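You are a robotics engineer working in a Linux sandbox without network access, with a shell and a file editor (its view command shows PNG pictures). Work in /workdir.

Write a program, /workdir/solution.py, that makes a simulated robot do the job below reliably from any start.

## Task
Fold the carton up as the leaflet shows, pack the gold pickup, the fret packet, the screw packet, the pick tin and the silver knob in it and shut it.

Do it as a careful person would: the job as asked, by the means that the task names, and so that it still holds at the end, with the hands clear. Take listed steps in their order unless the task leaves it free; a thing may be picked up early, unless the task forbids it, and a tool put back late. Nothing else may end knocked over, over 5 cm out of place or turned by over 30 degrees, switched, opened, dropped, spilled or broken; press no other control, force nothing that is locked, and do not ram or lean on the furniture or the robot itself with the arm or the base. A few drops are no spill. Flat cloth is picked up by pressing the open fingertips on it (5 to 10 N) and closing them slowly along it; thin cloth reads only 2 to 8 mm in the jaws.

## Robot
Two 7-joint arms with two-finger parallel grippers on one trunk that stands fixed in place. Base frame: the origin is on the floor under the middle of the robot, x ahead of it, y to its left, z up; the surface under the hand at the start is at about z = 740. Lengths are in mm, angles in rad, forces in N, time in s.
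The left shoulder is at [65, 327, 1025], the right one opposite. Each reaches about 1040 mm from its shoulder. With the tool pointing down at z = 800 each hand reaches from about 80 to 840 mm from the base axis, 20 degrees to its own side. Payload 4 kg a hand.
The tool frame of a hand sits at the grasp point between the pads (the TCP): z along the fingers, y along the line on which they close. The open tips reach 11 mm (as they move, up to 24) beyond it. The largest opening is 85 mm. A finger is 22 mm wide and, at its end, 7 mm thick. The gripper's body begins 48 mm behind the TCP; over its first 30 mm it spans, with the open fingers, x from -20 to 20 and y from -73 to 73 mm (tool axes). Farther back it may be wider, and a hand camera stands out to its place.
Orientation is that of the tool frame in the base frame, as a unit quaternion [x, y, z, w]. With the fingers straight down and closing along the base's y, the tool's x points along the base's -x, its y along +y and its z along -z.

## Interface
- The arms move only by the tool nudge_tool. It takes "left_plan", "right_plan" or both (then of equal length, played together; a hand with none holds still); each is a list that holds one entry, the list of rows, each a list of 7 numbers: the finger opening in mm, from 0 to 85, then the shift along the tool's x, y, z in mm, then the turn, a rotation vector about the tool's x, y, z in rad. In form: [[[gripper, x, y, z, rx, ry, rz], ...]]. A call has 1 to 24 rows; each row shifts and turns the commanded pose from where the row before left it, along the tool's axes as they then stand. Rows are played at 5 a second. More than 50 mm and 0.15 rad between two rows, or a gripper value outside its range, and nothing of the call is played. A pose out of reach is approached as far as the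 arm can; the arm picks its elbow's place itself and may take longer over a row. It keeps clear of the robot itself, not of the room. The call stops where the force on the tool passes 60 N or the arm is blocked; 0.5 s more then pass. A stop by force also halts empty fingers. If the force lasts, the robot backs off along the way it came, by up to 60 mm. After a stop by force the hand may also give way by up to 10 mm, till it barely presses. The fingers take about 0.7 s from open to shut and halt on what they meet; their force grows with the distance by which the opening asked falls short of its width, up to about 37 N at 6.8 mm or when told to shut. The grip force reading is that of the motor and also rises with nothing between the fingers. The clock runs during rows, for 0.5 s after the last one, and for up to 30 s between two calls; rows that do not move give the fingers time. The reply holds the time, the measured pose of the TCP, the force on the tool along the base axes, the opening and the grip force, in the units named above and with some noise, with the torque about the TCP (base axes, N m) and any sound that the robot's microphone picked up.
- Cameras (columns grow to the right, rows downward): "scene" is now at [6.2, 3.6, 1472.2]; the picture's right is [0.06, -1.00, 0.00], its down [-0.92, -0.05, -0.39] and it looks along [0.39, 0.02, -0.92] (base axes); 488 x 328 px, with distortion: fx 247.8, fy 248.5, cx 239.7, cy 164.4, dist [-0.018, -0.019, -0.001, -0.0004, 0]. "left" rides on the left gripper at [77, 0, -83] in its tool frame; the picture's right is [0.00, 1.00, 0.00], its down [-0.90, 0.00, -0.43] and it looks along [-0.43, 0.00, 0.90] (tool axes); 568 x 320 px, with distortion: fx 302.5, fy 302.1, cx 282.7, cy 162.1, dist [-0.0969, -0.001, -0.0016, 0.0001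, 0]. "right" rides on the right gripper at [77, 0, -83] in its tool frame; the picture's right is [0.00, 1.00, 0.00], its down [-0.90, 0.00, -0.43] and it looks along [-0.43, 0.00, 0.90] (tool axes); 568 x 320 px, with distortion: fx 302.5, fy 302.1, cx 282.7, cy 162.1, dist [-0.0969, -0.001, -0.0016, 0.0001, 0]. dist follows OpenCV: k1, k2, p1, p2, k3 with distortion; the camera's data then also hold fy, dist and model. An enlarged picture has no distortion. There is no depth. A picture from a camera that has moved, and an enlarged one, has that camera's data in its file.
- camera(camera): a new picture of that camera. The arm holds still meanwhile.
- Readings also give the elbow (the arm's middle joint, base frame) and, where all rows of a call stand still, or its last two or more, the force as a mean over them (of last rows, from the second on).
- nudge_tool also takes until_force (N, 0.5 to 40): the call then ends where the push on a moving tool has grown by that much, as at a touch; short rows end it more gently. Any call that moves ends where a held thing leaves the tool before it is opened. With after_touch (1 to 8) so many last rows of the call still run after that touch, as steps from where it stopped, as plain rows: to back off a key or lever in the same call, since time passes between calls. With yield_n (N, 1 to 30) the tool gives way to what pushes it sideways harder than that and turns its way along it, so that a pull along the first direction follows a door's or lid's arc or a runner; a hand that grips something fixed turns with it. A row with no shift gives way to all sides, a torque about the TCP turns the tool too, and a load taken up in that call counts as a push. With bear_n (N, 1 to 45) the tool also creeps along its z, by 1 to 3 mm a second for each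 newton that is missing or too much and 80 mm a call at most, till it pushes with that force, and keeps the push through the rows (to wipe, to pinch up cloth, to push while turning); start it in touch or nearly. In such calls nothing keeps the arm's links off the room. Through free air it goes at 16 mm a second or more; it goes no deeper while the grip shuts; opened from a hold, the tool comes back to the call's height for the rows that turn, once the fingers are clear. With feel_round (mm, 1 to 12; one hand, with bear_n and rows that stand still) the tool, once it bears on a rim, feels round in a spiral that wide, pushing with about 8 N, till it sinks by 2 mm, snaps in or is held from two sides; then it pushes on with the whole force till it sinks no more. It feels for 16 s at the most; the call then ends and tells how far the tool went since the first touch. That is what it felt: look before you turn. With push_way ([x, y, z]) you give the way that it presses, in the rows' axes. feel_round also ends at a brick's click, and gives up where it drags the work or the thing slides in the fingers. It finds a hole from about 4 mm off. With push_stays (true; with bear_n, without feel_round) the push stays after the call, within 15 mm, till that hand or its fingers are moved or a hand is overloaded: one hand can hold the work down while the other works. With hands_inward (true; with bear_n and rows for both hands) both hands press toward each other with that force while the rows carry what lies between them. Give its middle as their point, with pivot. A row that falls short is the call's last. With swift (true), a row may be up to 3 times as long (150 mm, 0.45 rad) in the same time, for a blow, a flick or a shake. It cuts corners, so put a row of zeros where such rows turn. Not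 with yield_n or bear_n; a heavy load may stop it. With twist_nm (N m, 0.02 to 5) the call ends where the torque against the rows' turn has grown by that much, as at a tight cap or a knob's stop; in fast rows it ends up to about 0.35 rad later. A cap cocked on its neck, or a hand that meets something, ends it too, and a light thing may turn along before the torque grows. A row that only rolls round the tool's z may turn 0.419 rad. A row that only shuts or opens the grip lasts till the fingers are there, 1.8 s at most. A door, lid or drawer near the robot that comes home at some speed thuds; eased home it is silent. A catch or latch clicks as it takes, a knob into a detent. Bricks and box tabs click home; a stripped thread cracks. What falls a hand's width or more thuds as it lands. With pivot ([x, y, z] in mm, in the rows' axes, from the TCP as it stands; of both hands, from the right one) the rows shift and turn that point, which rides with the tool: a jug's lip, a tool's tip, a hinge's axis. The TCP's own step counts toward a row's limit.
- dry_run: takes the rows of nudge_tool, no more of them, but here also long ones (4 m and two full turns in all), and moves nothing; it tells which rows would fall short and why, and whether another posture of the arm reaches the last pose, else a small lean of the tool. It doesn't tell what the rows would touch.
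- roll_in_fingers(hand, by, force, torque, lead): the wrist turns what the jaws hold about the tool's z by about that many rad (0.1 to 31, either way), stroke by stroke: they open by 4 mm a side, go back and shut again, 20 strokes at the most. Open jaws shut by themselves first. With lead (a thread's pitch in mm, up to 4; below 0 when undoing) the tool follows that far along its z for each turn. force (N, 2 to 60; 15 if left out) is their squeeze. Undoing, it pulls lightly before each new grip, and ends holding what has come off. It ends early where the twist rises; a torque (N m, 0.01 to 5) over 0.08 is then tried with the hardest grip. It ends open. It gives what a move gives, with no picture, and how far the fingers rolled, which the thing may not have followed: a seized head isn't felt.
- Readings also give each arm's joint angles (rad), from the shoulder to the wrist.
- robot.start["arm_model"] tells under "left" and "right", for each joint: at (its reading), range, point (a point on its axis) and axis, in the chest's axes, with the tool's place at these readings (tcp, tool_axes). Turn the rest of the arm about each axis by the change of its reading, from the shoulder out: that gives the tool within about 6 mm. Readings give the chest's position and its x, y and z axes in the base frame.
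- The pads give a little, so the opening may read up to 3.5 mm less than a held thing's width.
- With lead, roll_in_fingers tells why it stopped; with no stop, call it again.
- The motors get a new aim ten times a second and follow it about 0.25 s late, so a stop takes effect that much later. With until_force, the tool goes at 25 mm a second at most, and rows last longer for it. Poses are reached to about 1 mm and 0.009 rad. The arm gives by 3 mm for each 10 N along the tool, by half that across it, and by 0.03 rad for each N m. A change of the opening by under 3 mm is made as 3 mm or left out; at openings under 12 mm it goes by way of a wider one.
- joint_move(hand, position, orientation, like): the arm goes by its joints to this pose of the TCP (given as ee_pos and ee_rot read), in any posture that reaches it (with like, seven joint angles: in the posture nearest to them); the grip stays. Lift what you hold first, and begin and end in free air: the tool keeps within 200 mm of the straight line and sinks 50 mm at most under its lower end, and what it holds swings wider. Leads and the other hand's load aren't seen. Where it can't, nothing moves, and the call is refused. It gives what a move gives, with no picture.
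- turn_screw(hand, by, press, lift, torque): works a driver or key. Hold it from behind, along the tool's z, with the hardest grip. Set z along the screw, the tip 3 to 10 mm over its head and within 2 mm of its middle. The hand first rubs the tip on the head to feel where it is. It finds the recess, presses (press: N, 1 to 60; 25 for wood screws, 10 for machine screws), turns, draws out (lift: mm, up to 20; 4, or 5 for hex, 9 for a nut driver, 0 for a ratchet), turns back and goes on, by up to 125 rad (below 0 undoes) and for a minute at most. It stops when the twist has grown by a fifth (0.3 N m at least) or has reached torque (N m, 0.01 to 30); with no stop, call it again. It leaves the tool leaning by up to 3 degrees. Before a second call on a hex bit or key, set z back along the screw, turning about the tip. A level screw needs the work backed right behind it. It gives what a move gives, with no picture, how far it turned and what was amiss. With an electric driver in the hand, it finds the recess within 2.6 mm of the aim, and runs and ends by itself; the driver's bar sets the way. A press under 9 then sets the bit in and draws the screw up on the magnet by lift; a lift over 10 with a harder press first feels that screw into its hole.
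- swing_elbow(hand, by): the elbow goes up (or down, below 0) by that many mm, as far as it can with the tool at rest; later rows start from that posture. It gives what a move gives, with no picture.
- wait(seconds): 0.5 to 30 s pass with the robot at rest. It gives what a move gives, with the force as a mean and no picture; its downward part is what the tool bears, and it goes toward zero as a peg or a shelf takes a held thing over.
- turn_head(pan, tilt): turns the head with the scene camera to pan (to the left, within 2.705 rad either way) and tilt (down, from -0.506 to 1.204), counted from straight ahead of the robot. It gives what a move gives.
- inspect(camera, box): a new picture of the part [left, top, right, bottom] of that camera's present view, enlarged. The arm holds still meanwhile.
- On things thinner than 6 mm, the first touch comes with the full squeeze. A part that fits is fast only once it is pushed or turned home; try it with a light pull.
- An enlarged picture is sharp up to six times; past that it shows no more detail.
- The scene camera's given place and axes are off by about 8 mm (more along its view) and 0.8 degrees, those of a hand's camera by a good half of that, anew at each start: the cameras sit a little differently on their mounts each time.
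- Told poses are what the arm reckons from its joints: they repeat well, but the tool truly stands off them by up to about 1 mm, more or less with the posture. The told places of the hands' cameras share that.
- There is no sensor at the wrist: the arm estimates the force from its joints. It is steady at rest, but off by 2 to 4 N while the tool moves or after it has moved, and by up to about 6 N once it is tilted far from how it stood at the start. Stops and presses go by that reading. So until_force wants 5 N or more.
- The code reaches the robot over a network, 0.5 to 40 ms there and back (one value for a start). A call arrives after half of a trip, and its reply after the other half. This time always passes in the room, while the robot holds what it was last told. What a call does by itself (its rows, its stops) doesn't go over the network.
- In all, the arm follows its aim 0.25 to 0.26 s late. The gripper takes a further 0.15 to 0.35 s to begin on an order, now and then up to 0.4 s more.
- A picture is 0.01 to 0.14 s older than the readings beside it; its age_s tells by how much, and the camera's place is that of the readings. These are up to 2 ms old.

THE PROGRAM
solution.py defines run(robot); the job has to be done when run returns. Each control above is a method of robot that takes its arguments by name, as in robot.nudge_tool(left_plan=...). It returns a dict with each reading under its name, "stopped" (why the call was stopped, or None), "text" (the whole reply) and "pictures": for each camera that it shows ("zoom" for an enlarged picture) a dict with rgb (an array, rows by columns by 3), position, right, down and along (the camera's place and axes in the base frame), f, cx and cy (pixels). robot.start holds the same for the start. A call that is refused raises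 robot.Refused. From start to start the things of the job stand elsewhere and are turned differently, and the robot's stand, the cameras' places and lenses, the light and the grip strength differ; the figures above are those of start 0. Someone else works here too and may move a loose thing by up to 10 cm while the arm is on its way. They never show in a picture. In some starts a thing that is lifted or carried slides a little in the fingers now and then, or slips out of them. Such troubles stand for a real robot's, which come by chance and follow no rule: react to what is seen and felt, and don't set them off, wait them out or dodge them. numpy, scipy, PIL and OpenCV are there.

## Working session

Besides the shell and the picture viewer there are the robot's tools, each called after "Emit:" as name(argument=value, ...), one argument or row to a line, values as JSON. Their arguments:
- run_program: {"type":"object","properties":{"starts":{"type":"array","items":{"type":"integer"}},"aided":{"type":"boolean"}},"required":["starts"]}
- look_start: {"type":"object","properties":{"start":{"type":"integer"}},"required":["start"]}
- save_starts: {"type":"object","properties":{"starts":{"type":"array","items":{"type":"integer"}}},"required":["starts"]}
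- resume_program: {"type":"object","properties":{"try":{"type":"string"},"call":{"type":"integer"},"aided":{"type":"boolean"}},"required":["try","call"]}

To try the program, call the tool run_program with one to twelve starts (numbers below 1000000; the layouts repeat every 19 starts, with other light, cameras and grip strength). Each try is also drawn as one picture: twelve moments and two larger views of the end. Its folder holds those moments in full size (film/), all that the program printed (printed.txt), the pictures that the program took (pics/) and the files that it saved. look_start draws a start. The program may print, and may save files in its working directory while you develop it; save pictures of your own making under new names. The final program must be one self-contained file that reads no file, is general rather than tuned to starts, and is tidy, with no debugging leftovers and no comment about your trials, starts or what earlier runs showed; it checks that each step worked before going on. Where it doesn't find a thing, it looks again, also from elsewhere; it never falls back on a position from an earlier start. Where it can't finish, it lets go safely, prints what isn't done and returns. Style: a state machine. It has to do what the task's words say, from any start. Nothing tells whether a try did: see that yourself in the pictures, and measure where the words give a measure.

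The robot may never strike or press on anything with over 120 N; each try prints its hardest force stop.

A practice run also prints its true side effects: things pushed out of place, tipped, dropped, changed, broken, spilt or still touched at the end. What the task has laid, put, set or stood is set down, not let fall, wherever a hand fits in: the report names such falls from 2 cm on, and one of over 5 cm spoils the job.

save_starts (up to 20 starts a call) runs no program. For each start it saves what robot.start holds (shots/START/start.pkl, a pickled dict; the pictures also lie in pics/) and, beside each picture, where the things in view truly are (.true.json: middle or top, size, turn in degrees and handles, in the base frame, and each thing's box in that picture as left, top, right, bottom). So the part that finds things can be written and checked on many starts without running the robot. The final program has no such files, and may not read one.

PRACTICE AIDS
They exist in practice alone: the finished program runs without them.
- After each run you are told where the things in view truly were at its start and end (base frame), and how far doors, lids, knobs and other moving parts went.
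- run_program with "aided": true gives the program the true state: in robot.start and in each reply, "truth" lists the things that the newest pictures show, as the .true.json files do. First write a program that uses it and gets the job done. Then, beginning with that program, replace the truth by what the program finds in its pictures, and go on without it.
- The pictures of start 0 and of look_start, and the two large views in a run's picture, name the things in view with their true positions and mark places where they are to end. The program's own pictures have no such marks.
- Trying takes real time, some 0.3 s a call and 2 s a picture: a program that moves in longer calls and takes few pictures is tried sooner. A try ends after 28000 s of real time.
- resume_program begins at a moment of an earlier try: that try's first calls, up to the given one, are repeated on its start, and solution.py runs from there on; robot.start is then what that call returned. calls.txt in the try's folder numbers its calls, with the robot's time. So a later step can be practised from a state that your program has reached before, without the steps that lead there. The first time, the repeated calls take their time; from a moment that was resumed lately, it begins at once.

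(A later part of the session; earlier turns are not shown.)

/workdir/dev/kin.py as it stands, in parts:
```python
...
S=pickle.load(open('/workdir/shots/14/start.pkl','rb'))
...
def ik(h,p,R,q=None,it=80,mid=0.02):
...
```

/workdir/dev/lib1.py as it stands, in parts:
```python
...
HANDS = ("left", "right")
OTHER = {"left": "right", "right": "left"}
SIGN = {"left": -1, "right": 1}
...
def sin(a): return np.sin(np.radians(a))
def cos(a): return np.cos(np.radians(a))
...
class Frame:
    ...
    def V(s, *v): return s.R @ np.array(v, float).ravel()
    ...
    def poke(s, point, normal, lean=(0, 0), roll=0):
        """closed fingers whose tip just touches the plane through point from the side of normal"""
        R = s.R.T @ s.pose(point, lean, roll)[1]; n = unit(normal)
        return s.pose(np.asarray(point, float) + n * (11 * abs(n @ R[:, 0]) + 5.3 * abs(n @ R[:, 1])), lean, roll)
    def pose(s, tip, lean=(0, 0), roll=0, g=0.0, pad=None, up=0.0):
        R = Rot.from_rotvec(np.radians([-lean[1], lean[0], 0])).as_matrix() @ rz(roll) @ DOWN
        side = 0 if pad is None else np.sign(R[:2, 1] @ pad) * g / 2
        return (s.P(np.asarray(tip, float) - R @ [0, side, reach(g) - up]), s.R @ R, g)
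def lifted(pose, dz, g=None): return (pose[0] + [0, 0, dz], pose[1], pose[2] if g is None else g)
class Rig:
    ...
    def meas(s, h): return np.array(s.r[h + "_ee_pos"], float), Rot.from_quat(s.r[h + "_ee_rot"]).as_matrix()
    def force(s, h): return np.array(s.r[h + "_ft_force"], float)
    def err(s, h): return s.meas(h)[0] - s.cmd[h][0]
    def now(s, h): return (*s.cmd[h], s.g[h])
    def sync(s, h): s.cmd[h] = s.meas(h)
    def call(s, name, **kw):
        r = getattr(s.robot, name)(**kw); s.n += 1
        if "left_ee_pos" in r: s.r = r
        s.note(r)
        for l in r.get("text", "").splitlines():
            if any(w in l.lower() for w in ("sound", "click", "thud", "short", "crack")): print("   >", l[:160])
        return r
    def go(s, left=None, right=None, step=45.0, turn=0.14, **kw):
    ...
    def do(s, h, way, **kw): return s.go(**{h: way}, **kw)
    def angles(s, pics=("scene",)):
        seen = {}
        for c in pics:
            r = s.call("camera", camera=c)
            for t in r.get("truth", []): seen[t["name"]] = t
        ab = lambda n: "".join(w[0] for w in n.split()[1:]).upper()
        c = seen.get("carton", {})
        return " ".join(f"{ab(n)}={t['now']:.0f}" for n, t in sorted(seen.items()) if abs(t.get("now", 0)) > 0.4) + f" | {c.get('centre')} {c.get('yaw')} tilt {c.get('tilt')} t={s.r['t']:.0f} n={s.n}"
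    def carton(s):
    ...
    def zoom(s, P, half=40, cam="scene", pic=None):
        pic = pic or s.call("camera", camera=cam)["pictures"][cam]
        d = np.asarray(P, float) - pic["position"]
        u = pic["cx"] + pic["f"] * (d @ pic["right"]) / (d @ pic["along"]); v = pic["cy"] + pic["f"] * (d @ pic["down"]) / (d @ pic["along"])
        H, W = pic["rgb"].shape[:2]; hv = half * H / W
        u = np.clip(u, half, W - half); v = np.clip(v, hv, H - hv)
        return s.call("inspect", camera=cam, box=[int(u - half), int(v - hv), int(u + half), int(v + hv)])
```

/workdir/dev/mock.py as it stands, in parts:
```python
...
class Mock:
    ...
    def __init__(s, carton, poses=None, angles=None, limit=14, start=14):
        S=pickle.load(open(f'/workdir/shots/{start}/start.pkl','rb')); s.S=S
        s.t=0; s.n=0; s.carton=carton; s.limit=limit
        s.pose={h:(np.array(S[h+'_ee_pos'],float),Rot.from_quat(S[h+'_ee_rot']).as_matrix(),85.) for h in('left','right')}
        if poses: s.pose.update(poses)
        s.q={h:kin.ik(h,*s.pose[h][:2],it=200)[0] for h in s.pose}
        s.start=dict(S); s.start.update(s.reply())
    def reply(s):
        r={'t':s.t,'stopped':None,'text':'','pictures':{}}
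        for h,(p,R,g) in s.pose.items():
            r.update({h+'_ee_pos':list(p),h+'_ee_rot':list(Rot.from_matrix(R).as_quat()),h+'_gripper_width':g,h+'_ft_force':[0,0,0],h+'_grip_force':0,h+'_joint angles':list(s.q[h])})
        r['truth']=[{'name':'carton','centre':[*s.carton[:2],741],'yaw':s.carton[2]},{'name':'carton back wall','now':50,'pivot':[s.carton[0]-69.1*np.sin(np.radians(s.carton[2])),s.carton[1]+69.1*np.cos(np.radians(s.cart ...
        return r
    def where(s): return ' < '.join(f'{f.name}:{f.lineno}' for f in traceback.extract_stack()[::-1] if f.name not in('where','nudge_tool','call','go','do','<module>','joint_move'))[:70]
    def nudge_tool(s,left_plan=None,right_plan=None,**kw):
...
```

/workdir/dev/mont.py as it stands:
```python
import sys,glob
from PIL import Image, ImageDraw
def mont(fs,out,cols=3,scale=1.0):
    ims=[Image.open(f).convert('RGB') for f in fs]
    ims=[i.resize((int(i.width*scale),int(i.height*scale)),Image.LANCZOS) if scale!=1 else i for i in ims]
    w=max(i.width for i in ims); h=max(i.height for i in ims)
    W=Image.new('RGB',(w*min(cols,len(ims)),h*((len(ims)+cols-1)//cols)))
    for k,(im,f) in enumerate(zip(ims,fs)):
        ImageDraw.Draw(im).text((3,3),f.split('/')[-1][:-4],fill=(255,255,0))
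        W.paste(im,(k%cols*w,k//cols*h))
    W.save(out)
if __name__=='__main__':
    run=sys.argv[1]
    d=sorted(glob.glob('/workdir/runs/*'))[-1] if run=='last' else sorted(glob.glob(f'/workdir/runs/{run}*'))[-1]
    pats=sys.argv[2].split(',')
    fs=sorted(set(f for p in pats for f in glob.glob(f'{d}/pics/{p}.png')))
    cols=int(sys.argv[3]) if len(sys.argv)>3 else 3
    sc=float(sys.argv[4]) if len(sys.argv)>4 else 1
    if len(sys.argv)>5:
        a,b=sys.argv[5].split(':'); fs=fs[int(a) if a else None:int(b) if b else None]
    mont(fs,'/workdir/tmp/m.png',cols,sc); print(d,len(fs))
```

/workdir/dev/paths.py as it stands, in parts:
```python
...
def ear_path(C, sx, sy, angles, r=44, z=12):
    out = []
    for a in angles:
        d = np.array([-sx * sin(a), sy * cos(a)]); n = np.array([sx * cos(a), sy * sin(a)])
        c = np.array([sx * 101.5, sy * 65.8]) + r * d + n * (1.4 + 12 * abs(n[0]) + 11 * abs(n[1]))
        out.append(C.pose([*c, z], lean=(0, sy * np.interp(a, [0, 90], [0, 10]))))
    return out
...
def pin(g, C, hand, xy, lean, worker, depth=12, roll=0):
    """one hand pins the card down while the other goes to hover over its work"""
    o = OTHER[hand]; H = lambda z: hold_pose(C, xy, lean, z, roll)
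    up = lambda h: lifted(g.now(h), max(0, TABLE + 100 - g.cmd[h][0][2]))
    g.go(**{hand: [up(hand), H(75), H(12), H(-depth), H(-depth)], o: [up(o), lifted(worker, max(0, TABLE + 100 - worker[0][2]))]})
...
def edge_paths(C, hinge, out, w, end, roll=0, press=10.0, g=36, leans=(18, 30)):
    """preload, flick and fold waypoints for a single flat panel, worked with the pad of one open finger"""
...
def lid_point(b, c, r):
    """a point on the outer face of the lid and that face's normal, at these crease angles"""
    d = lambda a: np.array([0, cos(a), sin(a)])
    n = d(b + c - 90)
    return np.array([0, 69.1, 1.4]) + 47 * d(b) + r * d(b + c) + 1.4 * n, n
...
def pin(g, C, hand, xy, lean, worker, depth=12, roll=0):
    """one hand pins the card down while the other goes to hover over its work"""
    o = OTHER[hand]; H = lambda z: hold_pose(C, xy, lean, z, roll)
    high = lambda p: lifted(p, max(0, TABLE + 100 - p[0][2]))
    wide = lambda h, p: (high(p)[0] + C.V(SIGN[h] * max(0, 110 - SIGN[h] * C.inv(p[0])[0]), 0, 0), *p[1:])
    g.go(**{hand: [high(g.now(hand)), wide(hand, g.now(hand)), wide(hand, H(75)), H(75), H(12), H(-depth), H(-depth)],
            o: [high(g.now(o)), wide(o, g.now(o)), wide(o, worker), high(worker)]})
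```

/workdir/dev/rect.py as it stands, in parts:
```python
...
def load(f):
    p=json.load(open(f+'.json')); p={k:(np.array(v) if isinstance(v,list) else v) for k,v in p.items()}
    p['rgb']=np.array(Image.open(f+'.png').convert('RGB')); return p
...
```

Emit:
resume_program(
  try="runs/026_start14",
  call=127,
  aided=true,
)

```text
start 14: the program ran to its end; ended at 279 s after 54 calls; force stops 0; side effects: none; picture: runs/031_start14/film.png
truly, at the start (base frame, mm): carton middle [511.0, 166.0, 741.0], turned -82.0 degrees; gold pickup middle [638.0, -194.0, 751.0], turned -97.0 degrees; carton inside top [512.0, 167.0, 743.0], turned -82.0 degrees; fret packet middle [576.0, -67.0, 749.0], turned 77.0 degrees; screw packet middle [324.0, -63.0, 750.0], turned -50.0 degrees; pick tin middle [418.0, -87.0, 748.0], turned 30.0 degrees; silver knob middle [441.0, -157.0, 750.0], turned 164.0 degrees; carton left side middle [492.0, 290.0, 741.0], turned to 0.0 degrees (shut 90.0, open 0.0); carton front wall middle [419.0, 153.0, 741.0], turned to -0.0 degrees (shut 90.0, open 0.0); carton back wall middle [602.0, 180.0, 741.0], turned to -0.0 degrees (shut 90.0, open 0.0); carton wall top middle [392.0, 149.0, 741.0], turned to -0.0 degrees (shut 90.0, open 0.0); carton left front ear middle [399.0, 276.0, 741.0], turned to -0.0 degrees (shut 90.0, open 0.0); carton left back ear middle [584.0, 303.0, 741.0], turned to 0.0 degrees (shut 90.0, open 0.0); carton inner wall middle [366.0, 145.0, 741.0], turned to 0.0 degrees (shut 90.0, open 0.0); carton right side middle [529.0, 43.0, 741.0], turned to 0.0 degrees (shut 90.0, open 0.0); carton lid middle [689.0, 193.0, 741.0], turned to -0.0 degrees (shut 90.0, open 0.0)
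truly, at the end (base frame, mm): carton middle [383.0, 183.0, 741.0], turned -86.0 degrees; gold pickup middle [638.0, -194.0, 751.0], turned -97.0 degrees; carton inside top [384.0, 183.0, 743.0], turned -86.0 degrees; fret packet middle [576.0, -67.0, 749.0], turned 77.0 degrees; screw packet middle [324.0, -63.0, 750.0], turned -50.0 degrees; pick tin middle [418.0, -87.0, 748.0], turned 30.0 degrees; silver knob middle [441.0, -157.0, 750.0], turned 164.0 degrees; carton left lid wing middle [455.0, 285.0, 842.0], turned to 89.1 degrees (shut 90.0, open 0.0); carton right lid wing middle [467.0, 93.0, 842.0], turned to 96.1 degrees (shut 90.0, open 0.0); carton lid flap middle [455.0, 188.0, 898.0], turned to 102.4 degrees (shut 90.0, open 0.0); carton right side middle [389.0, 82.0, 765.0], turned to 89.3 degrees (shut 90.0, open 0.0); carton left side middle [376.0, 285.0, 765.0], turned to 89.3 degrees (shut 90.0, open 0.0); carton left back ear middle [444.0, 263.0, 765.0], turned to 89.2 degrees (shut 90.0, open 0.0); carton right front ear middle [322.0, 107.0, 765.0], turned to 89.6 degrees (shut 90.0, open 0.0); carton right back ear middle [454.0, 112.0, 765.0], turned to 88.8 degrees (shut 90.0, open 0.0); carton lid middle [479.0, 189.0, 840.0], turned to 47.1 degrees (shut 90.0, open 0.0)
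truly, parts that move: carton left side turns from 90 (shut) to 0 (open) degrees: 0 at the start, 0 to 89.3 on the way, 89.3 at the end; carton front wall turns from 90 (shut) to 0 (open) degrees: -0 at the start, -0 to 90.4 on the way, 90.3 at the end; carton back wall turns from 90 (shut) to 0 (open) degrees: -0 at the start, -0.1 to 90.8 on the way, 89.6 at the end; carton wall top turns from 90 (shut) to 0 (open) degrees: -0 at the start, -0 to 79.2 on the way, 79.2 at the end; carton left front ear turns from 90 (shut) to 0 (open) degrees: -0 at the start, -0 to -0 on the way, -0 at the end; carton left back ear turns from 90 (shut) to 0 (open) degrees: 0 at the start, 0 to 164 on the way, 89.2 at the end; carton inner wall turns from 90 (shut) to 0 (open) degrees: 0 at the start, 0 to 0 on the way, 0 at the end; carton right side turns from 90 (shut) to 0 (open) degrees: 0 at the start, 0 to 89.3 on the way, 89.3 at the end
170 [-0.8  0.8 -1. ] [-0.6  0.5  0.1] [-0.6  1.   6.7] FW=90 LBE=97 LS=89 RBE=168 RLW=97 RS=89 WT=79 | [383.0, 181.0, 741.0] -88.0 tilt 0 t=231 n=10
free FW=90 LBE=97 LS=89 RBE=97 RLW=97 RS=89 WT=79 | [383.0, 181.0, 741.0] -88.0 tilt 0 t=237 n=13
pinch [-2.5  2.9 -4.8] BW=54 FW=90 LBE=97 LLW=90 L=2 LF=103 RBE=97 RS=89 WT=79 | [383.0, 182.0, 742.0] -88.0 tilt 0 t=247 n=17
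free BW=14 FW=90 LBE=97 LLW=90 LS=89 L=-2 RBE=97 RS=89 WT=79 | [383.0, 182.0, 741.0] -88.0 tilt 0 t=250 n=19
up [ 0.5 -0.2 -0.9] BW=26 FW=90 LBE=97 LLW=90 L=1 LF=103 RBE=97 RS=89 WT=79 | [383.0, 183.0, 741.0] -88.0 tilt 0 t=255 n=21
up [-0.6  4.3  3.9] BW=48 FW=90 LLW=90 L=11 LF=103 RBE=97 RLW=97 RS=89 WT=79 | [383.0, 183.0, 741.0] -88.0 tilt 0 t=256 n=23
up [ 1.2 -0.1 -1.3] BW=53 FW=90 LBE=97 LLW=90 L=22 LF=103 RBE=97 RS=89 WT=79 | [383.0, 183.0, 741.0] -88.0 tilt 0 t=257 n=25
up [ 0.2  0.8 -1.4] BW=68 FW=90 LBE=97 LLW=90 L=21 LF=103 RBE=97 RS=89 WT=79 | [383.0, 183.0, 741.0] -88.0 tilt 0 t=258 n=27
up [ 1.1 -0.1 -0.7] BW=82 FW=90 LLW=90 L=20 LF=103 RBE=97 RLW=97 RS=89 WT=79 | [383.0, 183.0, 741.0] -88.0 tilt 0 t=259 n=29
free BW=34 FW=90 LBE=97 LLW=90 L=9 LF=103 RBE=97 RS=89 WT=79 | [383.0, 183.0, 741.0] -88.0 tilt 0 t=261 n=31
hold [ 2.  -0.4  7.5]
(65, 33) [ 0.4  0.8 -1.3] BW=76 FW=90 LLW=90 L=16 LF=103 RBE=97 RLW=97 RS=89 WT=79 | [382.0, 182.0, 742.0] -88.0 tilt 1 t=267 n=34
(78, 45) [-0.9  0.9 -0.8] BW=91 FW=90 LLW=90 L=25 LF=103 RBE=97 RLW=97 RS=89 WT=79 | [382.0, 182.0, 743.0] -88.0 tilt 2 t=268 n=36
(90, 58) [0.9 1.2 0. ] FW=90 LLW=90 LS=89 L=56 LF=103 RBE=97 RLW=97 RS=89 WT=79 | [382.0, 182.0, 742.0] -88.0 tilt 1 t=270 n=38
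(90, 68) [ 1.   0.8 -0.5] BW=91 FW=90 LLW=90 LS=89 L=66 LF=108 RLW=97 RS=89 WT=79 | [382.0, 182.0, 742.0] -88.0 tilt 0 t=271 n=40
(90, 76) [1.5 2.  0.5] BW=91 FW=90 LLW=90 LS=89 L=74 LF=113 RLW=97 RS=89 WT=79 | [382.0, 182.0, 742.0] -88.0 tilt 0 t=272 n=42
(90, 83) [1.4 4.5 6.6] FW=89 LBE=97 LLW=90 LS=89 L=83 LF=116 RLW=97 RS=89 WT=79 | [381.0, 183.0, 742.0] -87.0 tilt 0 t=273 n=44
(90, 90) [1.  5.1 7.2] BW=87 FW=89 LLW=89 LS=89 L=90 LF=116 RLW=96 RS=89 WT=79 | [381.0, 183.0, 741.0] -87.0 tilt 0 t=273 n=46
press [ 1.2  0.2 -0.7] BW=90 FW=90 LLW=89 LS=89 L=91 LF=103 RLW=96 RS=89 WT=79 | [382.0, 184.0, 741.0] -86.0 tilt 0 t=274 n=48
eased [ 0.5 -0.  -1.6] BW=90 FW=90 LLW=89 LS=89 L=90 LF=102 RLW=96 RS=89 WT=79 | [382.0, 184.0, 741.0] -86.0 tilt 0 t=275 n=50
LBE=89 LLW=89 LS=89 L=47 LF=102 RBE=89 RLW=96 RS=89 WT=79 | [383.0, 183.0, 741.0] -86.0 tilt 0 t=279 n=52
```

```bash
cd /workdir; cat runs/031_start14/printed.txt | cut -c1-170 | head -8; tail -60 runs/031_start14/calls.txt | tr '\n' ';'; python dev/mont.py 031 '*' 4 0.8 -12:
```

```text
ear -1 1 165 [ 0.4 -0.   0. ] [-0.4 -0.6  0.4] [0.3 1.8 7.8] FW=90 LBE=164 LLW=90 LS=89 RBE=77 RS=89 WT=79 | [383.0, 182.0, 741.0] -88.0 tilt 0 t=213 n=4
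free FW=90 LBE=97 LLW=90 LS=89 RBE=77 RS=89 WT=79 | [383.0, 182.0, 741.0] -88.0 tilt 0 t=223 n=7
ear 1 1 170 [-0.8  0.8 -1. ] [-0.6  0.5  0.1] [-0.6  1.   6.7] FW=90 LBE=97 LS=89 RBE=168 RLW=97 RS=89 WT=79 | [383.0, 181.0, 741.0] -88.0 tilt 0 t=231 n=10
free FW=90 LBE=97 LS=89 RBE=97 RLW=97 RS=89 WT=79 | [383.0, 181.0, 741.0] -88.0 tilt 0 t=237 n=13
pinch [-2.5  2.9 -4.8] BW=54 FW=90 LBE=97 LLW=90 L=2 LF=103 RBE=97 RS=89 WT=79 | [383.0, 182.0, 742.0] -88.0 tilt 0 t=247 n=17
free BW=14 FW=90 LBE=97 LLW=90 LS=89 L=-2 RBE=97 RS=89 WT=79 | [383.0, 182.0, 741.0] -88.0 tilt 0 t=250 n=19
up [ 0.5 -0.2 -0.9] BW=26 FW=90 LBE=97 LLW=90 L=1 LF=103 RBE=97 RS=89 WT=79 | [383.0, 183.0, 741.0] -88.0 tilt 0 t=255 n=21
up [-0.6  4.3  3.9] BW=48 FW=90 LLW=90 L=11 LF=103 RBE=97 RLW=97 RS=89 WT=79 | [383.0, 183.0, 741.0] -88.0 tilt 0 t=256 n=23
122 197.2 s camera;123 202.7 s wait;124 204.7 s nudge_tool;125 204.7 s camera;126 206.9 s nudge_tool;127 206.9 s camera;128 206.9 s camera;129 210.1 s nudge_tool;130 212.8 s nudge_tool;131 212.9 s camera;132 221.4 s wait;133 223.1 s nudge_tool;134 223.1 s camera;135 227.8 s nudge_tool;136 230.6 s nudge_tool;137 230.6 s camera;138 235.1 s wait;139 236.8 s nudge_tool;140 236.8 s camera;141 236.9 s camera;142 242.2 s nudge_tool;143 247.0 s nudge_tool;144 247.0 s camera;145 249.9 s nudge_tool;146 249.9 s camera;147 254.9 s nudge_tool;148 254.9 s camera;149 256.1 s nudge_tool;150 256.1 s camera;151 257.1 s nudge_tool;152 257.2 s camera;153 258.1 s nudge_tool;154 258.1 s camera;155 259.0 s nudge_tool;156 259.0 s camera;157 261.4 s nudge_tool;158 261.4 s camera;159 264.3 s nudge_tool;160 267.0 s nudge_tool;161 267.0 s camera;162 268.4 s nudge_tool;163 268.4 s camera;164 269.9 s nudge_tool;165 269.9 s camera;166 270.8 s nudge_tool;167 270.8 s camera;168 271.7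 s nudge_tool;169 271.7 s camera;170 272.6 s nudge_tool;171 272.6 s camera;172 273.3 s nudge_tool;173 273.3 s camera;174 274.2 s nudge_tool;175 274.3 s camera;176 275.2 s nudge_tool;177 275.2 s camera;178 278.9 s nudge_tool;179 278.9 s camera;180 279.0 s camera;181 279.0 s inspect;/workdir/runs/031_start14 12
```

View /workdir/runs/031_start14/film.png

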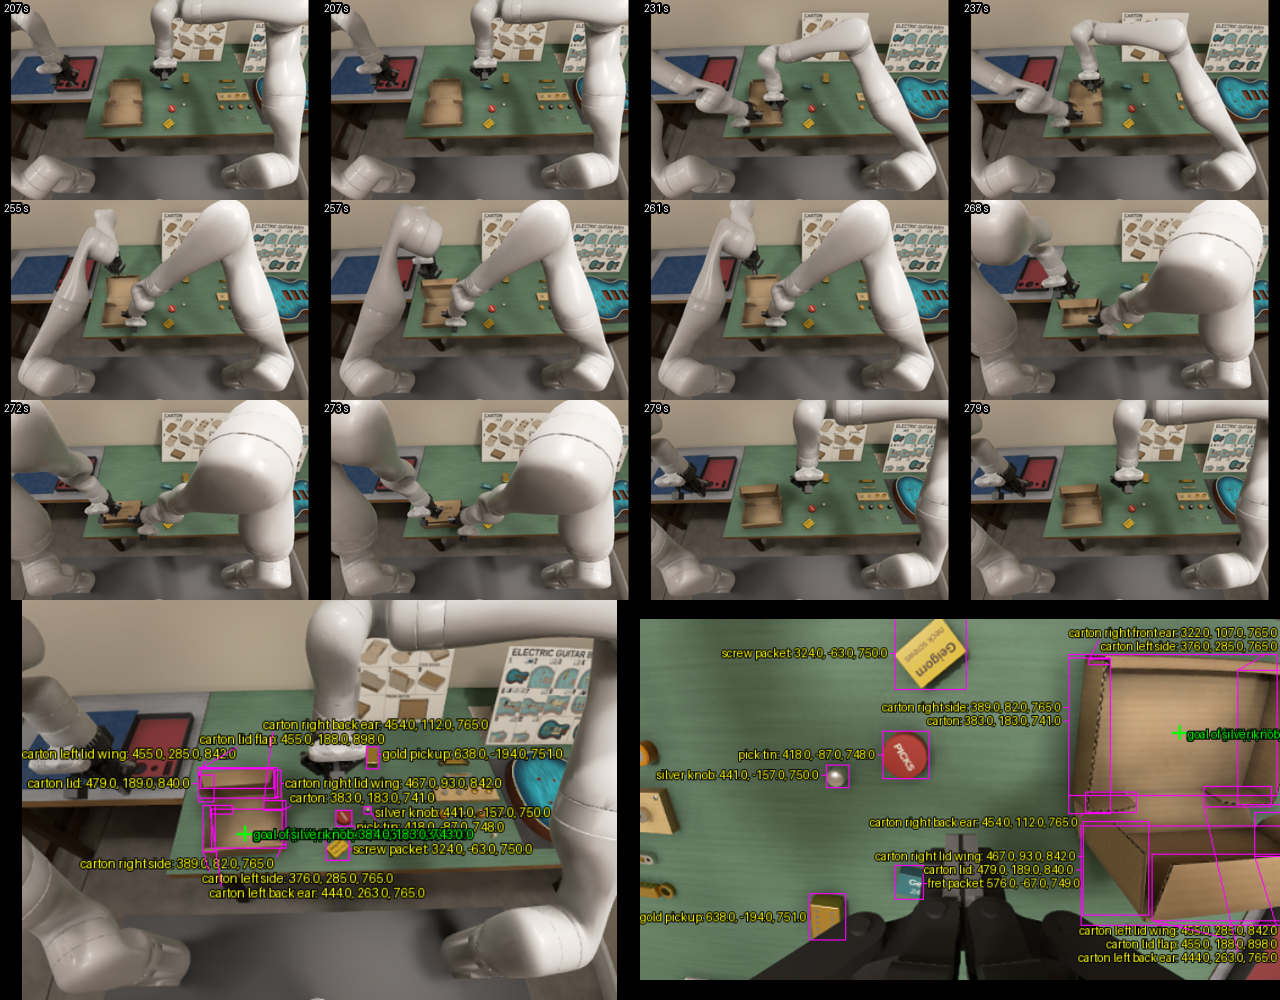

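```bash
cd /workdir; cat >> dev/paths.py <<'EOF'
def crease(g, C, hand, hinge, out, w, end, hold, xy, lean, roll=0, leans=(18, 30), extra=0):
    o = OTHER[hand]
    pre, flick, under, arc = edge_paths(C, hinge, out, w, end, roll, leans=leans)
    pin(g, C, o, xy, lean, pre[0], depth=16); H = g.now(o)
    g.go(**{hand: pre, o: [H] * 5 + [(H[0] + C.V(*out, 0) * 5, H[1], 0)]}); e1 = C.R.T @ g.err(hand)
    g.do(hand, flick + under[:2]); print("flick", e1, g.angles())
    A = np.linspace(20, end, int(end / 15))
    g.do(hand, under[2:] + [arc(a) for a in A] + [lifted(arc(end), -extra)] * 2); print("fold", C.R.T @ g.force(hand), C.R.T @ g.err(hand), g.angles())
    if hold: g.call("wait", seconds=hold)
    back = [arc(a) for a in np.linspace(end, 0.5 * end - 5, 5)[1:]]
    away = (back[-1][0] + C.V(*out, 0) * 14, *back[-1][1:])
    g.do(hand, back + [away, lifted(away, 60)]); print("free", g.angles())
def dirv(a): return np.array([0, cos(a), sin(a)])
def sweep(C, X, lam=20, roll=90):
    """closed fingers go under the lid's far end and swing lid and back wall up"""
    U = lambda p, l=lam: C.poke([X, p[1], max(p[2], 3)], [0, cos(l), -sin(l)], (0, l), roll)
    hinge = np.array([0, 69.1, 1.4])
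    way = [U([0, 285, 60], 12), U([0, 275, 3], 14), U([0, 252, 3], 17)]
    way += [U(hinge + 174 * dirv(a) - 20 * dirv(90 - lam)) for a in (6, 14, 22, 30, 38, 46, 54, 62)]
    return way + [C.poke(lid_point(b, c, 108)[0] + [X, 0, 0], lid_point(b, c, 108)[1], (0, lam), roll) for b, c in ((62, 15), (70, 18), (78, 21), (86, 24))]
def flap_point(c, f, r):
    n = dirv(90 + c + f - 90)
    return np.array([0, 69.1, 48.4]) + 128.2 * dirv(90 + c) + r * dirv(90 + c + f) + 1.4 * n, n
def straddle(C, X, c, g=70, back=0.0):
    """one fingertip backs the back wall while the other holds the lid down"""
    rear = np.array([X, 70.5 + back, 35.0]); p, n = lid_point(90, c, 0)
    lam = 90 - c + np.degrees(np.arcsin((p - rear) @ n / g))
    return C.pose(rear, (0, lam), 90, g, pad=(0, 1))
EOF
cat > dev/e18.py <<'EOF'
def ear(g, C, hand, sy, end, hold=0):
    s = SIGN[hand]; o = OTHER[hand]
    way = ear_path(C, s, sy, [*np.linspace(35, end, 9), end])
    pin(g, C, o, (-s * 15, -sy * 20), (-s * 18, -sy * 10), way[0], depth=9)
    g.do(hand, way)
    if hold: g.call("wait", seconds=hold)
    back = ear_path(C, s, sy, [end - 20, 110, 90, 70])
    g.do(hand, back + [lifted(back[-1], 70)]); print("ear", g.angles())
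ITEMS = {"gold pickup": (37, 23, -54, 14), "fret packet": (30, 18, -2, 14), "pick tin": (44, 17, 52, 27), "screw packet": (36, 20, 52, -24), "silver knob": (19, 20, -40, -37)}
def pack(g, C, name):
    w, h, X, Y = ITEMS[name]; t = g.truth[name]
    yaw = t["yaw"] + (90 if t["size"][0] > t["size"][1] else 0) if "packet" in name or "pickup" in name else -90
    roll = (yaw + 90 - 30) % -180 + 30
    I = Frame(*t["centre"][:2], -90); G = lambda z, gg: I.pose([0, 0, z], roll=roll, g=gg)
    z = 4; o = min(85, w + 24)
    g.do("right", [lifted(g.now("right"), 40, o), G(110, o), G(40, o), G(z + 3, o), G(z + 3, o)] + [(*G(z, w)[:2], w - 8)] * 4); wd = g.r["right_gripper_width"]
    P = lambda zz, gg: (*C.pose([X, Y, zz], roll=0 if roll > -120 else -180, g=w)[:2], gg)
    g.do("right", [(*G(100, w)[:2], w - 8), P(100, w - 8), P(30, w - 8), P(z + 3.3, w - 8), P(z + 3.3, w - 8)]); print(name, roll, wd, g.r["right_gripper_width"], g.force("right"))
    g.do("right", [P(z + 3.3, w + 8)] * 3 + [P(100, w + 8)])
def run(robot):
    g = Rig(robot); C = Frame(459, 181, -87.8)
    p, R = g.meas("left")
    g.go(left=[(p + [0, 0, 10], R, 0), (p + [0, 0, 90], R, 0)]); g.sync("left")
    g.go(left=[C.pose([-200, 50, 200])])
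    P = lambda z, gg=0, y=-64, F=C: F.pose([0, y, z], roll=-90, g=gg)
    g.do("right", [P(80), P(60), P(60), P(46), P(40), P(40)])
    D = Frame(405, 180, -90)
    g.do("right", [P(70), P(70, 40), P(70, 40), P(25, 40, -65.6), P(25, 5, -65.6), P(25, 5, -65.6), P(25, 5, -65.6), P(25, 5, -65.6)])
    g.do("right", [P(25, 5, -65.6, D)], step=15); g.do("right", [P(25, 40, -65.6, D)] * 3 + [P(90, 40, -65.6, D)])
    C = g.carton(); print(g.angles())
    ear(g, C, "left", 1, 165, 5); ear(g, C, "right", 1, 165, 5)
    C = g.carton()
    crease(g, C, "left", (-97.2, 195), (-1, 0), 39.1, 165, 5, (5, 165), (25, -6))
    C = g.carton()
    crease(g, C, "right", (97.2, 195), (1, 0), 39.1, 165, 5, (-5, 165), (-25, -6))
    C = g.carton()
    crease(g, C, "left", (-30, 244.3), (0, 1), 39.2, 100, 0, (30, 150), (18, -20), roll=90, leans=(14, 14))
    C = g.carton(); S = sweep(C, -30)
    pin(g, C, "right", (45, -20), (15, -12), S[0], depth=10)
    for a, b in ((0, 4), (4, 7), (7, 11), (11, 15)):
        g.do("left", S[a:b], step=25); print("sweep", b, C.R.T @ g.force("left"), g.angles())
    g.call("wait", seconds=3)
    g.do("left", S[:7:-1] + [(S[8][0] + C.V(0, 30, 0), *S[8][1:]), lifted((S[8][0] + C.V(-60, 30, 0), *S[8][1:]), 130)])
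    g.go(**{h: [lifted(g.now(h), 80 * (h == "right")), C.pose([SIGN[h] * 220, 50, 220], roll=90 * (h == "left"))] for h in HANDS})
    print(g.angles()); C = g.carton()
    for name in ITEMS: pack(g, C, name)
    g.go(right=[C.pose([220, 0, 170])]); print(g.angles()); g.zoom(C.P(0, 40, 20), 70)
EOF
cat dev/lib1.py dev/paths.py dev/e18.py > solution.py
python - <<'EOF'
import json
t=json.load(open('/workdir/shots/14/pics/'+[f for f in __import__('os').listdir('/workdir/shots/14/pics') if 'scene.true' in f][0]))
for x in t:
    if 'carton' not in x['name']: print(x)
EOF
sed -i "s/        return r\n    def where/XX/" dev/mock.py
python - <<'EOF'
s=open('/workdir/dev/mock.py').read()
s=s.replace("        return r\n    def where","        r['truth']+=s.things\n        return r\n    def where").replace("s.t=0; s.n=0;","import json,glob; s.things=[t for t in json.load(open(glob.glob(f'/workdir/shots/{start}/pics/*scene.true.json')[0])) if 'carton' not in t['name']]\n        s.t=0; s.n=0;")
open('/workdir/dev/mock.py','w').write(s)
EOF
python dev/mock.py 405 180 -90 20
```

```text
Traceback (most recent call last):
  File "<stdin>", line 4, in <module>
TypeError: string indices must be integers, not 'str'
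Traceback (most recent call last):
  File "/workdir/dev/mock.py", line 62, in <module>
    m=Mock(c,{'left':C.pose([-220,100,170]),'right':C.pose([220,100,170])},limit=float(sys.argv[4]) if len(sys.argv)>4 else 14)
  File "/workdir/dev/mock.py", line 13, in __init__
    import json,glob; s.things=[t for t in json.load(open(glob.glob(f'/workdir/shots/{start}/pics/*scene.true.json')[0])) if 'carton' not in t['name']]
                                                                                                                                             ~^^^^^^^^
TypeError: string indices must be integers, not 'str'
```

```bash
cd /workdir; python - <<'EOF'
import json,glob
t=json.load(open(glob.glob('/workdir/shots/14/pics/*scene.true.json')[0]))
print(t.keys())
k=[k for k in t if isinstance(t[k],list)][0]
for x in t[k]:
    if 'carton' not in x['name']: print(str(x)[:260])
EOF
```

```text
dict_keys(['time_s', 'things'])
{'name': 'gold pickup', 'centre': [638.0, -194.0, 751.0], 'size': [37.0, 69.0, 23.0], 'yaw': -97.0, 'tilt': 0, 'foot_top_z': [740.0, 763.0], 'box': [282, 120, 292, 138]}
{'name': 'fret packet', 'centre': [576.0, -67.0, 749.0], 'size': [70.0, 30.0, 18.0], 'yaw': 77.0, 'tilt': 0, 'foot_top_z': [740.0, 758.0], 'box': [246, 136, 266, 148]}
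{'name': 'screw packet', 'centre': [324.0, -63.0, 750.0], 'size': [50.0, 36.0, 20.0], 'yaw': -50.0, 'tilt': 0, 'foot_top_z': [740.0, 760.0], 'box': [249, 194, 268, 213]}
{'name': 'pick tin', 'centre': [418.0, -87.0, 748.0], 'size': [44.0, 44.0, 17.0], 'yaw': 30.0, 'tilt': 0, 'foot_top_z': [740.0, 757.0], 'box': [257, 172, 270, 185]}
{'name': 'silver knob', 'centre': [441.0, -157.0, 750.0], 'size': [19.0, 19.0, 20.0], 'yaw': 164.0, 'tilt': 0, 'foot_top_z': [740.0, 760.0], 'box': [280, 169, 286, 175]}
```

```bash
cd /workdir; sed -i "s/\*scene.true.json')\[0\])) if/*scene.true.json')[0]))['things'] if/" dev/mock.py; python dev/mock.py 405 180 -90 20
```

```text
!! call 59 [run:289] left REACH row 12 39mm 7deg q=[  3.  64. -20.  12.  16. 117.  81.]
!! call 60 [run:290] left REACH row 2 37mm 7deg q=[  4.  63.  -7.  13.   4. 117.  83.]
t 152.19999999999996 calls 81
```

```bash
cd /workdir; sed -i 's/way = \[U(\[0, 285, 60\], 12), U(\[0, 275, 3\], 14), U(\[0, 252, 3\], 17)\]/way = [U([0, 276, 60], 3), U([0, 274, 3], 8), U([0, 252, 3], 15)]/' dev/paths.py; cat dev/lib1.py dev/paths.py dev/e18.py > solution.py;python dev/mock.py 405 180 -90 20; python dev/mock.py 395 180 -90 20
```

```text
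!! call 59 [run:289] left REACH row 12 39mm 7deg q=[  3.  64. -21.  12.  16. 117.  81.]
!! call 60 [run:290] left REACH row 2 37mm 7deg q=[  4.  63.  -7.  13.   4. 117.  83.]
t 152.19999999999996 calls 81
!! call 59 [run:289] left REACH row 12 15mm 3deg q=[  11.   59.   30.   24.  154. -117.  -89.]
!! call 60 [run:290] left REACH row 2 15mm 3deg q=[  11.   59.   30.   24.  155. -117.  -89.]
t 152.19999999999996 calls 81
```

```bash
cd /workdir; grep -n "U(\[0, 2" dev/paths.py; sed -n 287,291p solution.py; python - <<'EOF'
import sys; sys.path.insert(0,'dev')
import kin, numpy as np
ns={}; exec(open('solution.py').read(),ns)
for x in (380,395,410):
  C=ns['Frame'](x,180,-90)
  for p in ns['sweep'](C,-30):
    q,e,a,pt=kin.ik('left',*p[:2],[0.2,0.9,-0.5,1,0.3,1.5,1.4],it=200); print(x,p[0].round(),round(e),np.degrees(q).round(), np.linalg.norm(pt[5]-pt[1]).round())
EOF
```

```text
127:    way = [U([0, 276, 60], 3), U([0, 274, 3], 8), U([0, 252, 3], 15)]
        g.do("left", S[a:b], step=25); print("sweep", b, C.R.T @ g.force("left"), g.angles())
    g.call("wait", seconds=3)
    g.do("left", S[:7:-1] + [(S[8][0] + C.V(0, 30, 0), *S[8][1:]), lifted((S[8][0] + C.V(-60, 30, 0), *S[8][1:]), 130)])
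    g.go(**{h: [lifted(g.now(h), 80 * (h == "right")), C.pose([SIGN[h] * 220, 50, 220], roll=90 * (h == "left"))] for h in HANDS})
    print(g.angles()); C = g.carton()
380 [663. 210. 824.] 0 [  2.  57. -21.  59.  18.  70.  69.] 640.0
380 [663. 210. 766.] 0 [  3.  65. -20.  53.  17.  72.  70.] 659.0
380 [643. 210. 765.] 0 [  3.  69. -20.  46.  16.  82.  72.] 676.0
380 [629. 210. 764.] 0 [  4.  71. -20.  42.  15.  88.  73.] 686.0
380 [624. 210. 786.] 0 [  4.  69. -21.  43.  14.  89.  72.] 684.0
380 [617. 210. 809.] 0 [  3.  66. -21.  46.  14.  90.  72.] 678.0
380 [606. 210. 831.] 0 [  3.  63. -22.  49.  13.  90.  71.] 671.0
380 [593. 210. 851.] 0 [  2.  60. -22.  52.  13.  90.  71.] 661.0
380 [576. 210. 869.] 0 [  2.  56. -23.  56.  13.  89.  70.] 649.0
380 [558. 210. 884.] 0 [  1.  53. -23.  61.  12.  88.  69.] 635.0
380 [537. 210. 897.] 0 [  0.  49. -24.  66.  11.  87.  68.] 618.0
380 [510. 210. 910.] 0 [ -1.  45. -25.  72.  11.  85.  67.] 597.0
380 [484. 210. 916.] 0 [ -1.  42. -25.  78.  10.  83.  66.] 574.0
380 [456. 210. 918.] 0 [ -2.  38. -26.  84.   9.  80.  65.] 549.0
380 [429. 210. 915.] 0 [ -3.  36. -27.  90.   8.  76.  65.] 523.0
395 [678. 210. 824.] 0 [  3.  59. -21.  54.  18.  72.  70.] 655.0
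395 [678. 210. 766.] 0 [  3.  67. -20.  47.  17.  75.  72.] 674.0
395 [658. 210. 765.] 0 [  4.  71. -20.  40.  16.  85.  73.] 691.0
395 [644. 210. 764.] 0 [  5.  74. -20.  35.  15.  92.  74.] 701.0
395 [639. 210. 786.] 0 [  5.  71. -20.  37.  14.  93.  74.] 698.0
395 [632. 210. 809.] 0 [  4.  69. -21.  39.  14.  94.  73.] 693.0
395 [621. 210. 831.] 0 [  4.  65. -21.  43.  14.  94.  72.] 685.0
395 [608. 210. 851.] 0 [  3.  62. -22.  47.  13.  93.  71.] 675.0
395 [591. 210. 869.] 0 [  2.  58. -22.  51.  13.  92.  71.] 663.0
395 [573. 210. 884.] 0 [  2.  55. -23.  56.  12.  91.  70.] 649.0
395 [552. 210. 897.] 0 [  1.  51. -24.  62.  12.  89.  69.] 633.0
395 [525. 210. 910.] 0 [ -0.  47. -25.  68.  11.  87.  67.] 611.0
395 [499. 210. 916.] 0 [ -1.  43. -25.  74.  10.  84.  67.] 588.0
395 [471. 210. 918.] 0 [ -2.  40. -26.  81.   9.  81.  66.] 563.0
395 [444. 210. 915.] 0 [ -2.  37. -26.  87.   8.  78.  65.] 537.0
410 [693. 210. 824.] 0 [  3.  61. -21.  49.  18.  75.  71.] 669.0
410 [693. 210. 766.] 0 [  4.  70. -20.  41.  17.  79.  73.] 689.0
410 [673. 210. 765.] 0 [  5.  74. -20.  33.  16.  90.  75.] 705.0
410 [659. 210. 764.] 0 [  6.  77. -20.  26.  15.  97.  76.] 716.0
410 [654. 210. 786.] 0 [  6.  75. -20.  28.  14.  98.  75.] 713.0
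410 [647. 210. 809.] 0 [  5.  72. -20.  32.  14.  98.  74.] 708.0
410 [636. 210. 831.] 0 [  5.  68. -21.  36.  14.  97.  73.] 700.0
410 [623. 210. 851.] 0 [  4.  64. -21.  41.  13.  96.  73.] 690.0
410 [606. 210. 869.] 0 [  3.  61. -22.  46.  13.  95.  71.] 678.0
410 [588. 210. 884.] 0 [  2.  57. -22.  51.  12.  93.  70.] 663.0
410 [567. 210. 897.] 0 [  2.  53. -23.  57.  12.  92.  69.] 647.0
410 [540. 210. 910.] 0 [  0.  49. -24.  64.  11.  89.  68.] 625.0
410 [514. 210. 916.] 0 [ -1.  45. -25.  71.  11.  86.  67.] 602.0
410 [486. 210. 918.] 0 [ -1.  42. -25.  77.  10.  83.  66.] 577.0
410 [459. 210. 915.] 0 [ -2.  39. -26.  84.   9.  79.  65.] 551.0
```

```bash
cd /workdir; python - <<'EOF'
s=open('dev/e18.py').read()
s=s.replace("S[:7:-1] + [(S[8][0] + C.V(0, 30, 0), *S[8][1:]), lifted((S[8][0] + C.V(-60, 30, 0), *S[8][1:]), 130)]","S[:6:-1] + [C.pose([-90, 235, 90], (0, 8), 90), C.pose([-190, 225, 110], (0, 0), 90)]")
open('dev/e18.py','w').write(s)
EOF
cat dev/lib1.py dev/paths.py dev/e18.py > solution.py;python dev/mock.py 405 180 -90 20
```

```text
t 152.39999999999995 calls 81
```

Emit:
resume_program(
  try="runs/025_start14",
  call=80,
  aided=true,
)

```text
start 14: the program ran to its end; ended at 306 s after 81 calls; force stops 0; side effects: none; picture: runs/032_start14/film.png
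truly, at the start (base frame, mm): carton middle [511.0, 166.0, 741.0], turned -82.0 degrees; gold pickup middle [638.0, -194.0, 751.0], turned -97.0 degrees; carton inside top [512.0, 167.0, 743.0], turned -82.0 degrees; fret packet middle [576.0, -67.0, 749.0], turned 77.0 degrees; screw packet middle [324.0, -63.0, 750.0], turned -50.0 degrees; pick tin middle [418.0, -87.0, 748.0], turned 30.0 degrees; silver knob middle [441.0, -157.0, 750.0], turned 164.0 degrees; carton left side middle [492.0, 290.0, 741.0], turned to 0.0 degrees (shut 90.0, open 0.0); carton front wall middle [419.0, 153.0, 741.0], turned to -0.0 degrees (shut 90.0, open 0.0); carton back wall middle [602.0, 180.0, 741.0], turned to -0.0 degrees (shut 90.0, open 0.0); carton wall top middle [392.0, 149.0, 741.0], turned to -0.0 degrees (shut 90.0, open 0.0); carton left front ear middle [399.0, 276.0, 741.0], turned to -0.0 degrees (shut 90.0, open 0.0); carton left back ear middle [584.0, 303.0, 741.0], turned to 0.0 degrees (shut 90.0, open 0.0); carton inner wall middle [366.0, 145.0, 741.0], turned to 0.0 degrees (shut 90.0, open 0.0); carton right side middle [529.0, 43.0, 741.0], turned to 0.0 degrees (shut 90.0, open 0.0); carton lid middle [689.0, 193.0, 741.0], turned to -0.0 degrees (shut 90.0, open 0.0)
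truly, at the end (base frame, mm): carton middle [377.0, 178.0, 741.0], turned -87.0 degrees; gold pickup middle [387.0, 231.0, 754.0], turned -87.0 degrees; carton inside top [379.0, 178.0, 743.0], turned -87.0 degrees; fret packet middle [390.0, 180.0, 752.0], turned -175.0 degrees; screw packet middle [354.0, 124.0, 753.0], turned 3.0 degrees; pick tin middle [406.0, 127.0, 751.0], turned 34.0 degrees; silver knob middle [338.0, 214.0, 753.0], turned 167.0 degrees; carton right side middle [382.0, 76.0, 765.0], turned to 88.8 degrees (shut 90.0, open 0.0); carton right back ear middle [444.0, 105.0, 765.0], turned to 95.3 degrees (shut 90.0, open 0.0); carton right front ear middle [315.0, 102.0, 766.0], turned to 89.6 degrees (shut 90.0, open 0.0); carton left lid wing middle [536.0, 281.0, 792.0], turned to 95.1 degrees (shut 90.0, open 0.0); carton right lid wing middle [546.0, 92.0, 792.0], turned to 98.9 degrees (shut 90.0, open 0.0); carton left back ear middle [437.0, 257.0, 766.0], turned to 95.0 degrees (shut 90.0, open 0.0); carton left side middle [372.0, 280.0, 765.0], turned to 88.7 degrees (shut 90.0, open 0.0); carton wall top middle [311.0, 175.0, 789.0], turned to 79.5 degrees (shut 90.0, open 0.0); carton inner wall middle [315.0, 175.0, 767.0], turned to 99.5 degrees (shut 90.0, open 0.0)
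truly, parts that move: carton left side turns from 90 (shut) to 0 (open) degrees: 0 at the start, 0 to 88.9 on the way, 88.7 at the end; carton front wall turns from 90 (shut) to 0 (open) degrees: -0 at the start, -0 to 90.5 on the way, 89.5 at the end; carton back wall turns from 90 (shut) to 0 (open) degrees: -0 at the start, -0.1 to 15.1 on the way, 0.1 at the end; carton wall top turns from 90 (shut) to 0 (open) degrees: -0 at the start, -0 to 81 on the way, 79.5 at the end; carton left front ear turns from 90 (shut) to 0 (open) degrees: -0 at the start, -0 to -0 on the way, -0 at the end; carton left back ear turns from 90 (shut) to 0 (open) degrees: 0 at the start, 0 to 163.4 on the way, 95 at the end; carton inner wall turns from 90 (shut) to 0 (open) degrees: 0 at the start, 0 to 108.1 on the way, 99.5 at the end; carton right side turns from 90 (shut) to 0 (open) degrees: 0 at the start, 0 to 88.9 on the way, 88.8 at the end
   > heard: click, click
FW=90 IW=99 LBE=67 LS=89 RBE=77 RS=89 WT=80 | [406.0, 180.0, 741.0] -90.0 tilt 0 t=147 n=8
ear FW=90 IW=99 LBE=96 LS=89 RBE=77 RS=89 WT=80 | [407.0, 181.0, 741.0] -90.0 tilt 0 t=162 n=13
ear FW=90 IW=99 LBE=95 LS=89 RBE=96 RS=89 WT=80 | [407.0, 181.0, 741.0] -90.0 tilt 0 t=176 n=18
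flick [-9.3  0.2  0.7] LBE=95 LLW=22 LS=89 RBE=96 RS=89 | [409.0, 184.0, 742.0] -90.0 tilt 0 t=185 n=23
fold [-1.5 -0.6  1. ] [-0.   0.4  2.5] LBE=95 LLW=162 LS=89 RBE=96 RS=89 | [409.0, 184.0, 742.0] -90.0 tilt 0 t=189 n=25
free LBE=95 LLW=95 LS=89 RBE=96 RS=89 | [409.0, 184.0, 742.0] -90.0 tilt 0 t=197 n=28
flick [8.1 1.7 2.1] IW=99 LBE=95 LS=89 RBE=96 RLW=18 RS=89 | [409.0, 183.0, 742.0] -90.0 tilt 0 t=205 n=33
fold [3.4 1.9 3.5] [ 1.6  1.2 -0.1] IW=99 LBE=95 LS=89 RBE=96 RLW=168 RS=89 | [409.0, 183.0, 742.0] -90.0 tilt 0 t=208 n=35
free IW=100 LBE=95 LS=89 RBE=96 RLW=99 RS=89 | [409.0, 183.0, 742.0] -90.0 tilt 0 t=216 n=38
flick [-2.4  7.   1.8] LBE=95 LLW=95 LS=89 LF=19 RBE=96 RLW=99 RS=89 | [410.0, 183.0, 742.0] -89.0 tilt 0 t=225 n=43
fold [2.  2.9 0.1] [-0.   1.8  0.1] LBE=95 LLW=95 LS=89 LF=96 RBE=96 RLW=99 RS=89 | [410.0, 183.0, 742.0] -89.0 tilt 0 t=228 n=45
free LBE=95 LLW=95 LS=89 LF=47 RBE=96 RLW=99 RS=89 | [410.0, 183.0, 742.0] -89.0 tilt 0 t=230 n=47
sweep 4 [-4.1 15.6 10.7] BW=0 FW=90 IW=100 LLW=95 L=-1 LF=30 RBE=95 RS=89 WT=80 | [376.0, 179.0, 741.0] -87.0 tilt 0 t=235 n=51
sweep 7 [ 1.8  1.  -2.4] BW=7 FW=90 IW=100 LLW=95 L=7 LF=66 RBE=95 RS=89 WT=80 | [376.0, 179.0, 741.0] -87.0 tilt 0 t=236 n=53
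sweep 11 [1.2 0.6 0.9] BW=15 FW=90 IW=100 LLW=95 L=33 LF=80 RBE=95 RS=89 WT=80 | [376.0, 179.0, 741.0] -87.0 tilt 0 t=238 n=55
sweep 15 [-0.4 -0.7  0.8] BW=11 FW=90 IW=100 L=83 LF=65 RBE=95 RLW=99 RS=89 WT=80 | [377.0, 179.0, 741.0] -87.0 tilt 0 t=240 n=57
LBE=95 LLW=95 LS=89 L=32 LF=48 RBE=95 RLW=99 RS=89 WT=80 | [377.0, 178.0, 741.0] -87.0 tilt 0 t=249 n=61
gold pickup -7.0 36.7 36.7 [ 0.8 -1.   0.4]
fret packet -103.0 30.0 30.0 [-0.4 -0.3  0.6]
pick tin 0 43.7 43.7 [ 0.2 -0.2  1.1]
screw packet -50.0 36.1 36.1 [1.  0.9 2.8]
silver knob 0 18.5 18.5 [ 0.9 -1.7  0.6]
FW=90 IW=100 LBE=95 LLW=95 LS=89 RBE=95 RLW=99 RS=89 WT=80 | [377.0, 178.0, 741.0] -87.0 tilt 0 t=306 n=79
```

```bash
cd /workdir; tail -3 runs/032_start14/calls.txt; cat > dev/e19.py <<'EOF'
def run(robot):
    g = Rig(robot); C = g.carton()
    L = lambda b, c, r=105, lam=20, roll=0, X=-20: C.poke(lid_point(b, c, r)[0] + [X, 0, 0], lid_point(b, c, r)[1], (0, lam), roll)
    U = lambda b, c, d=20, lam=22: C.poke(lid_point(b, c, 128)[0] + [-20, 0, 0] - d * dirv(90 - lam), [0, cos(lam), -sin(lam)], (0, lam))
    stop = lambda z, y=-70.8: C.poke([0, y, z], [0, -1, 0], (12, -12))
    g.go(left=[C.pose([-60, 275, 170], (0, 3)), C.pose([-20, 268, 70], (0, 8)), U(0, 24)], right=[stop(120, -80), stop(20, -76), stop(15)])
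    g.do("left", [U(5, 30), U(15, 32), U(28, 32), L(42, 33), L(56, 35), L(70, 37), L(85, 40)], step=25); print("raise", g.angles())
    g.do("left", [L(60, 32), L(40, 28), U(25, 25)]); print("free", g.angles())
    g.do("left", [L(30, 25, 125, 20, 90), L(45, 28, 105, 25, 90), L(60, 31, 105, 25, 90), L(75, 36, 105, 28, 90), L(88, 43, 105, 30, 90)]); print("push", g.angles())
    C = g.carton()
    B = lambda c, f, r=24, off=0: C.poke(flap_point(c, f, r)[0] + off * flap_point(c, f, r)[1], flap_point(c, f, r)[1], (8, -14))
    g.do("right", [stop(20, -85), stop(150, -105)])
    g.do("left", [L(90, 52, 105, 32, 90), L(90, 60, 105, 35, 90)], step=20); print("down", g.angles())
    g.do("right", [B(60, 45, 24, 20), B(60, 50), B(60, 60)], step=20); print("take", C.R.T @ g.force("right"), g.angles())
    S = lambda c, back=0: straddle(C, 0, c, 70, back)
    off = lambda p, d: (p[0] - d * p[1][:, 2], *p[1:])
    g.do("left", [off(g.now("left"), 30), off(S(60, 10), 30), off(S(60, 10), 30), off(S(60, 10), 30)]); print("left off", g.angles())
    g.do("left", [S(60, 8), S(60)], step=15); print("straddle", C.R.T @ g.force("left"), g.angles())
    g.do("right", [B(60, f) for f in (70, 80, 90, 98, 105)]); print("bend", C.R.T @ g.force("right"), C.R.T @ g.force("left"), g.angles())
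    cs = (64, 68, 72, 75, 77)
    g.go(right=[B(c, np.interp(c, [60, 77], [105, 106]), 22) for c in cs], left=[S(c) for c in cs]); print("in", C.R.T @ g.force("right"), C.R.T @ g.force("left"), g.angles())
    g.zoom(C.P(0, 0, 40), 60)
    g.go(left=[S(80)], right=[B(77, 106, 20, 4)]); print("deeper", g.angles())
    T = lambda z: C.poke([0, -40, z], [0, 0, 1], (8, -14))
    g.do("right", [B(77, 106, 20, 25), lifted(B(77, 106, 20, 25), 45), T(95)]); print("right off", g.angles())
    g.go(right=[T(65), T(55), T(46), T(46)], left=[S(83), S(87), S(90), S(90)]); print("shut", C.R.T @ g.force("right"), C.R.T @ g.force("left"), g.angles())
    g.do("left", [S(90, 6), off(S(90, 6), 60)])
    g.do("right", [T(110)])
    g.go(**{h: [C.pose([SIGN[h] * 220, 0, 220], roll=90 * (h == "left"))] for h in HANDS})
    print(g.angles()); g.zoom(C.P(0, 0, 40), 60)
    g.call("wait", seconds=20); print(g.angles())
EOF
cat dev/lib1.py dev/paths.py dev/e19.py > solution.py;python dev/mock.py 377 178 -87 20
```

```text
159 306.0 s camera
160 306.0 s camera
161 306.1 s inspect
!! call 31 [run:273] HANDS 9mm row 2/3
!! call 32 [run:274] HANDS 15mm row 1/2
t 49.10000000000001 calls 38
```

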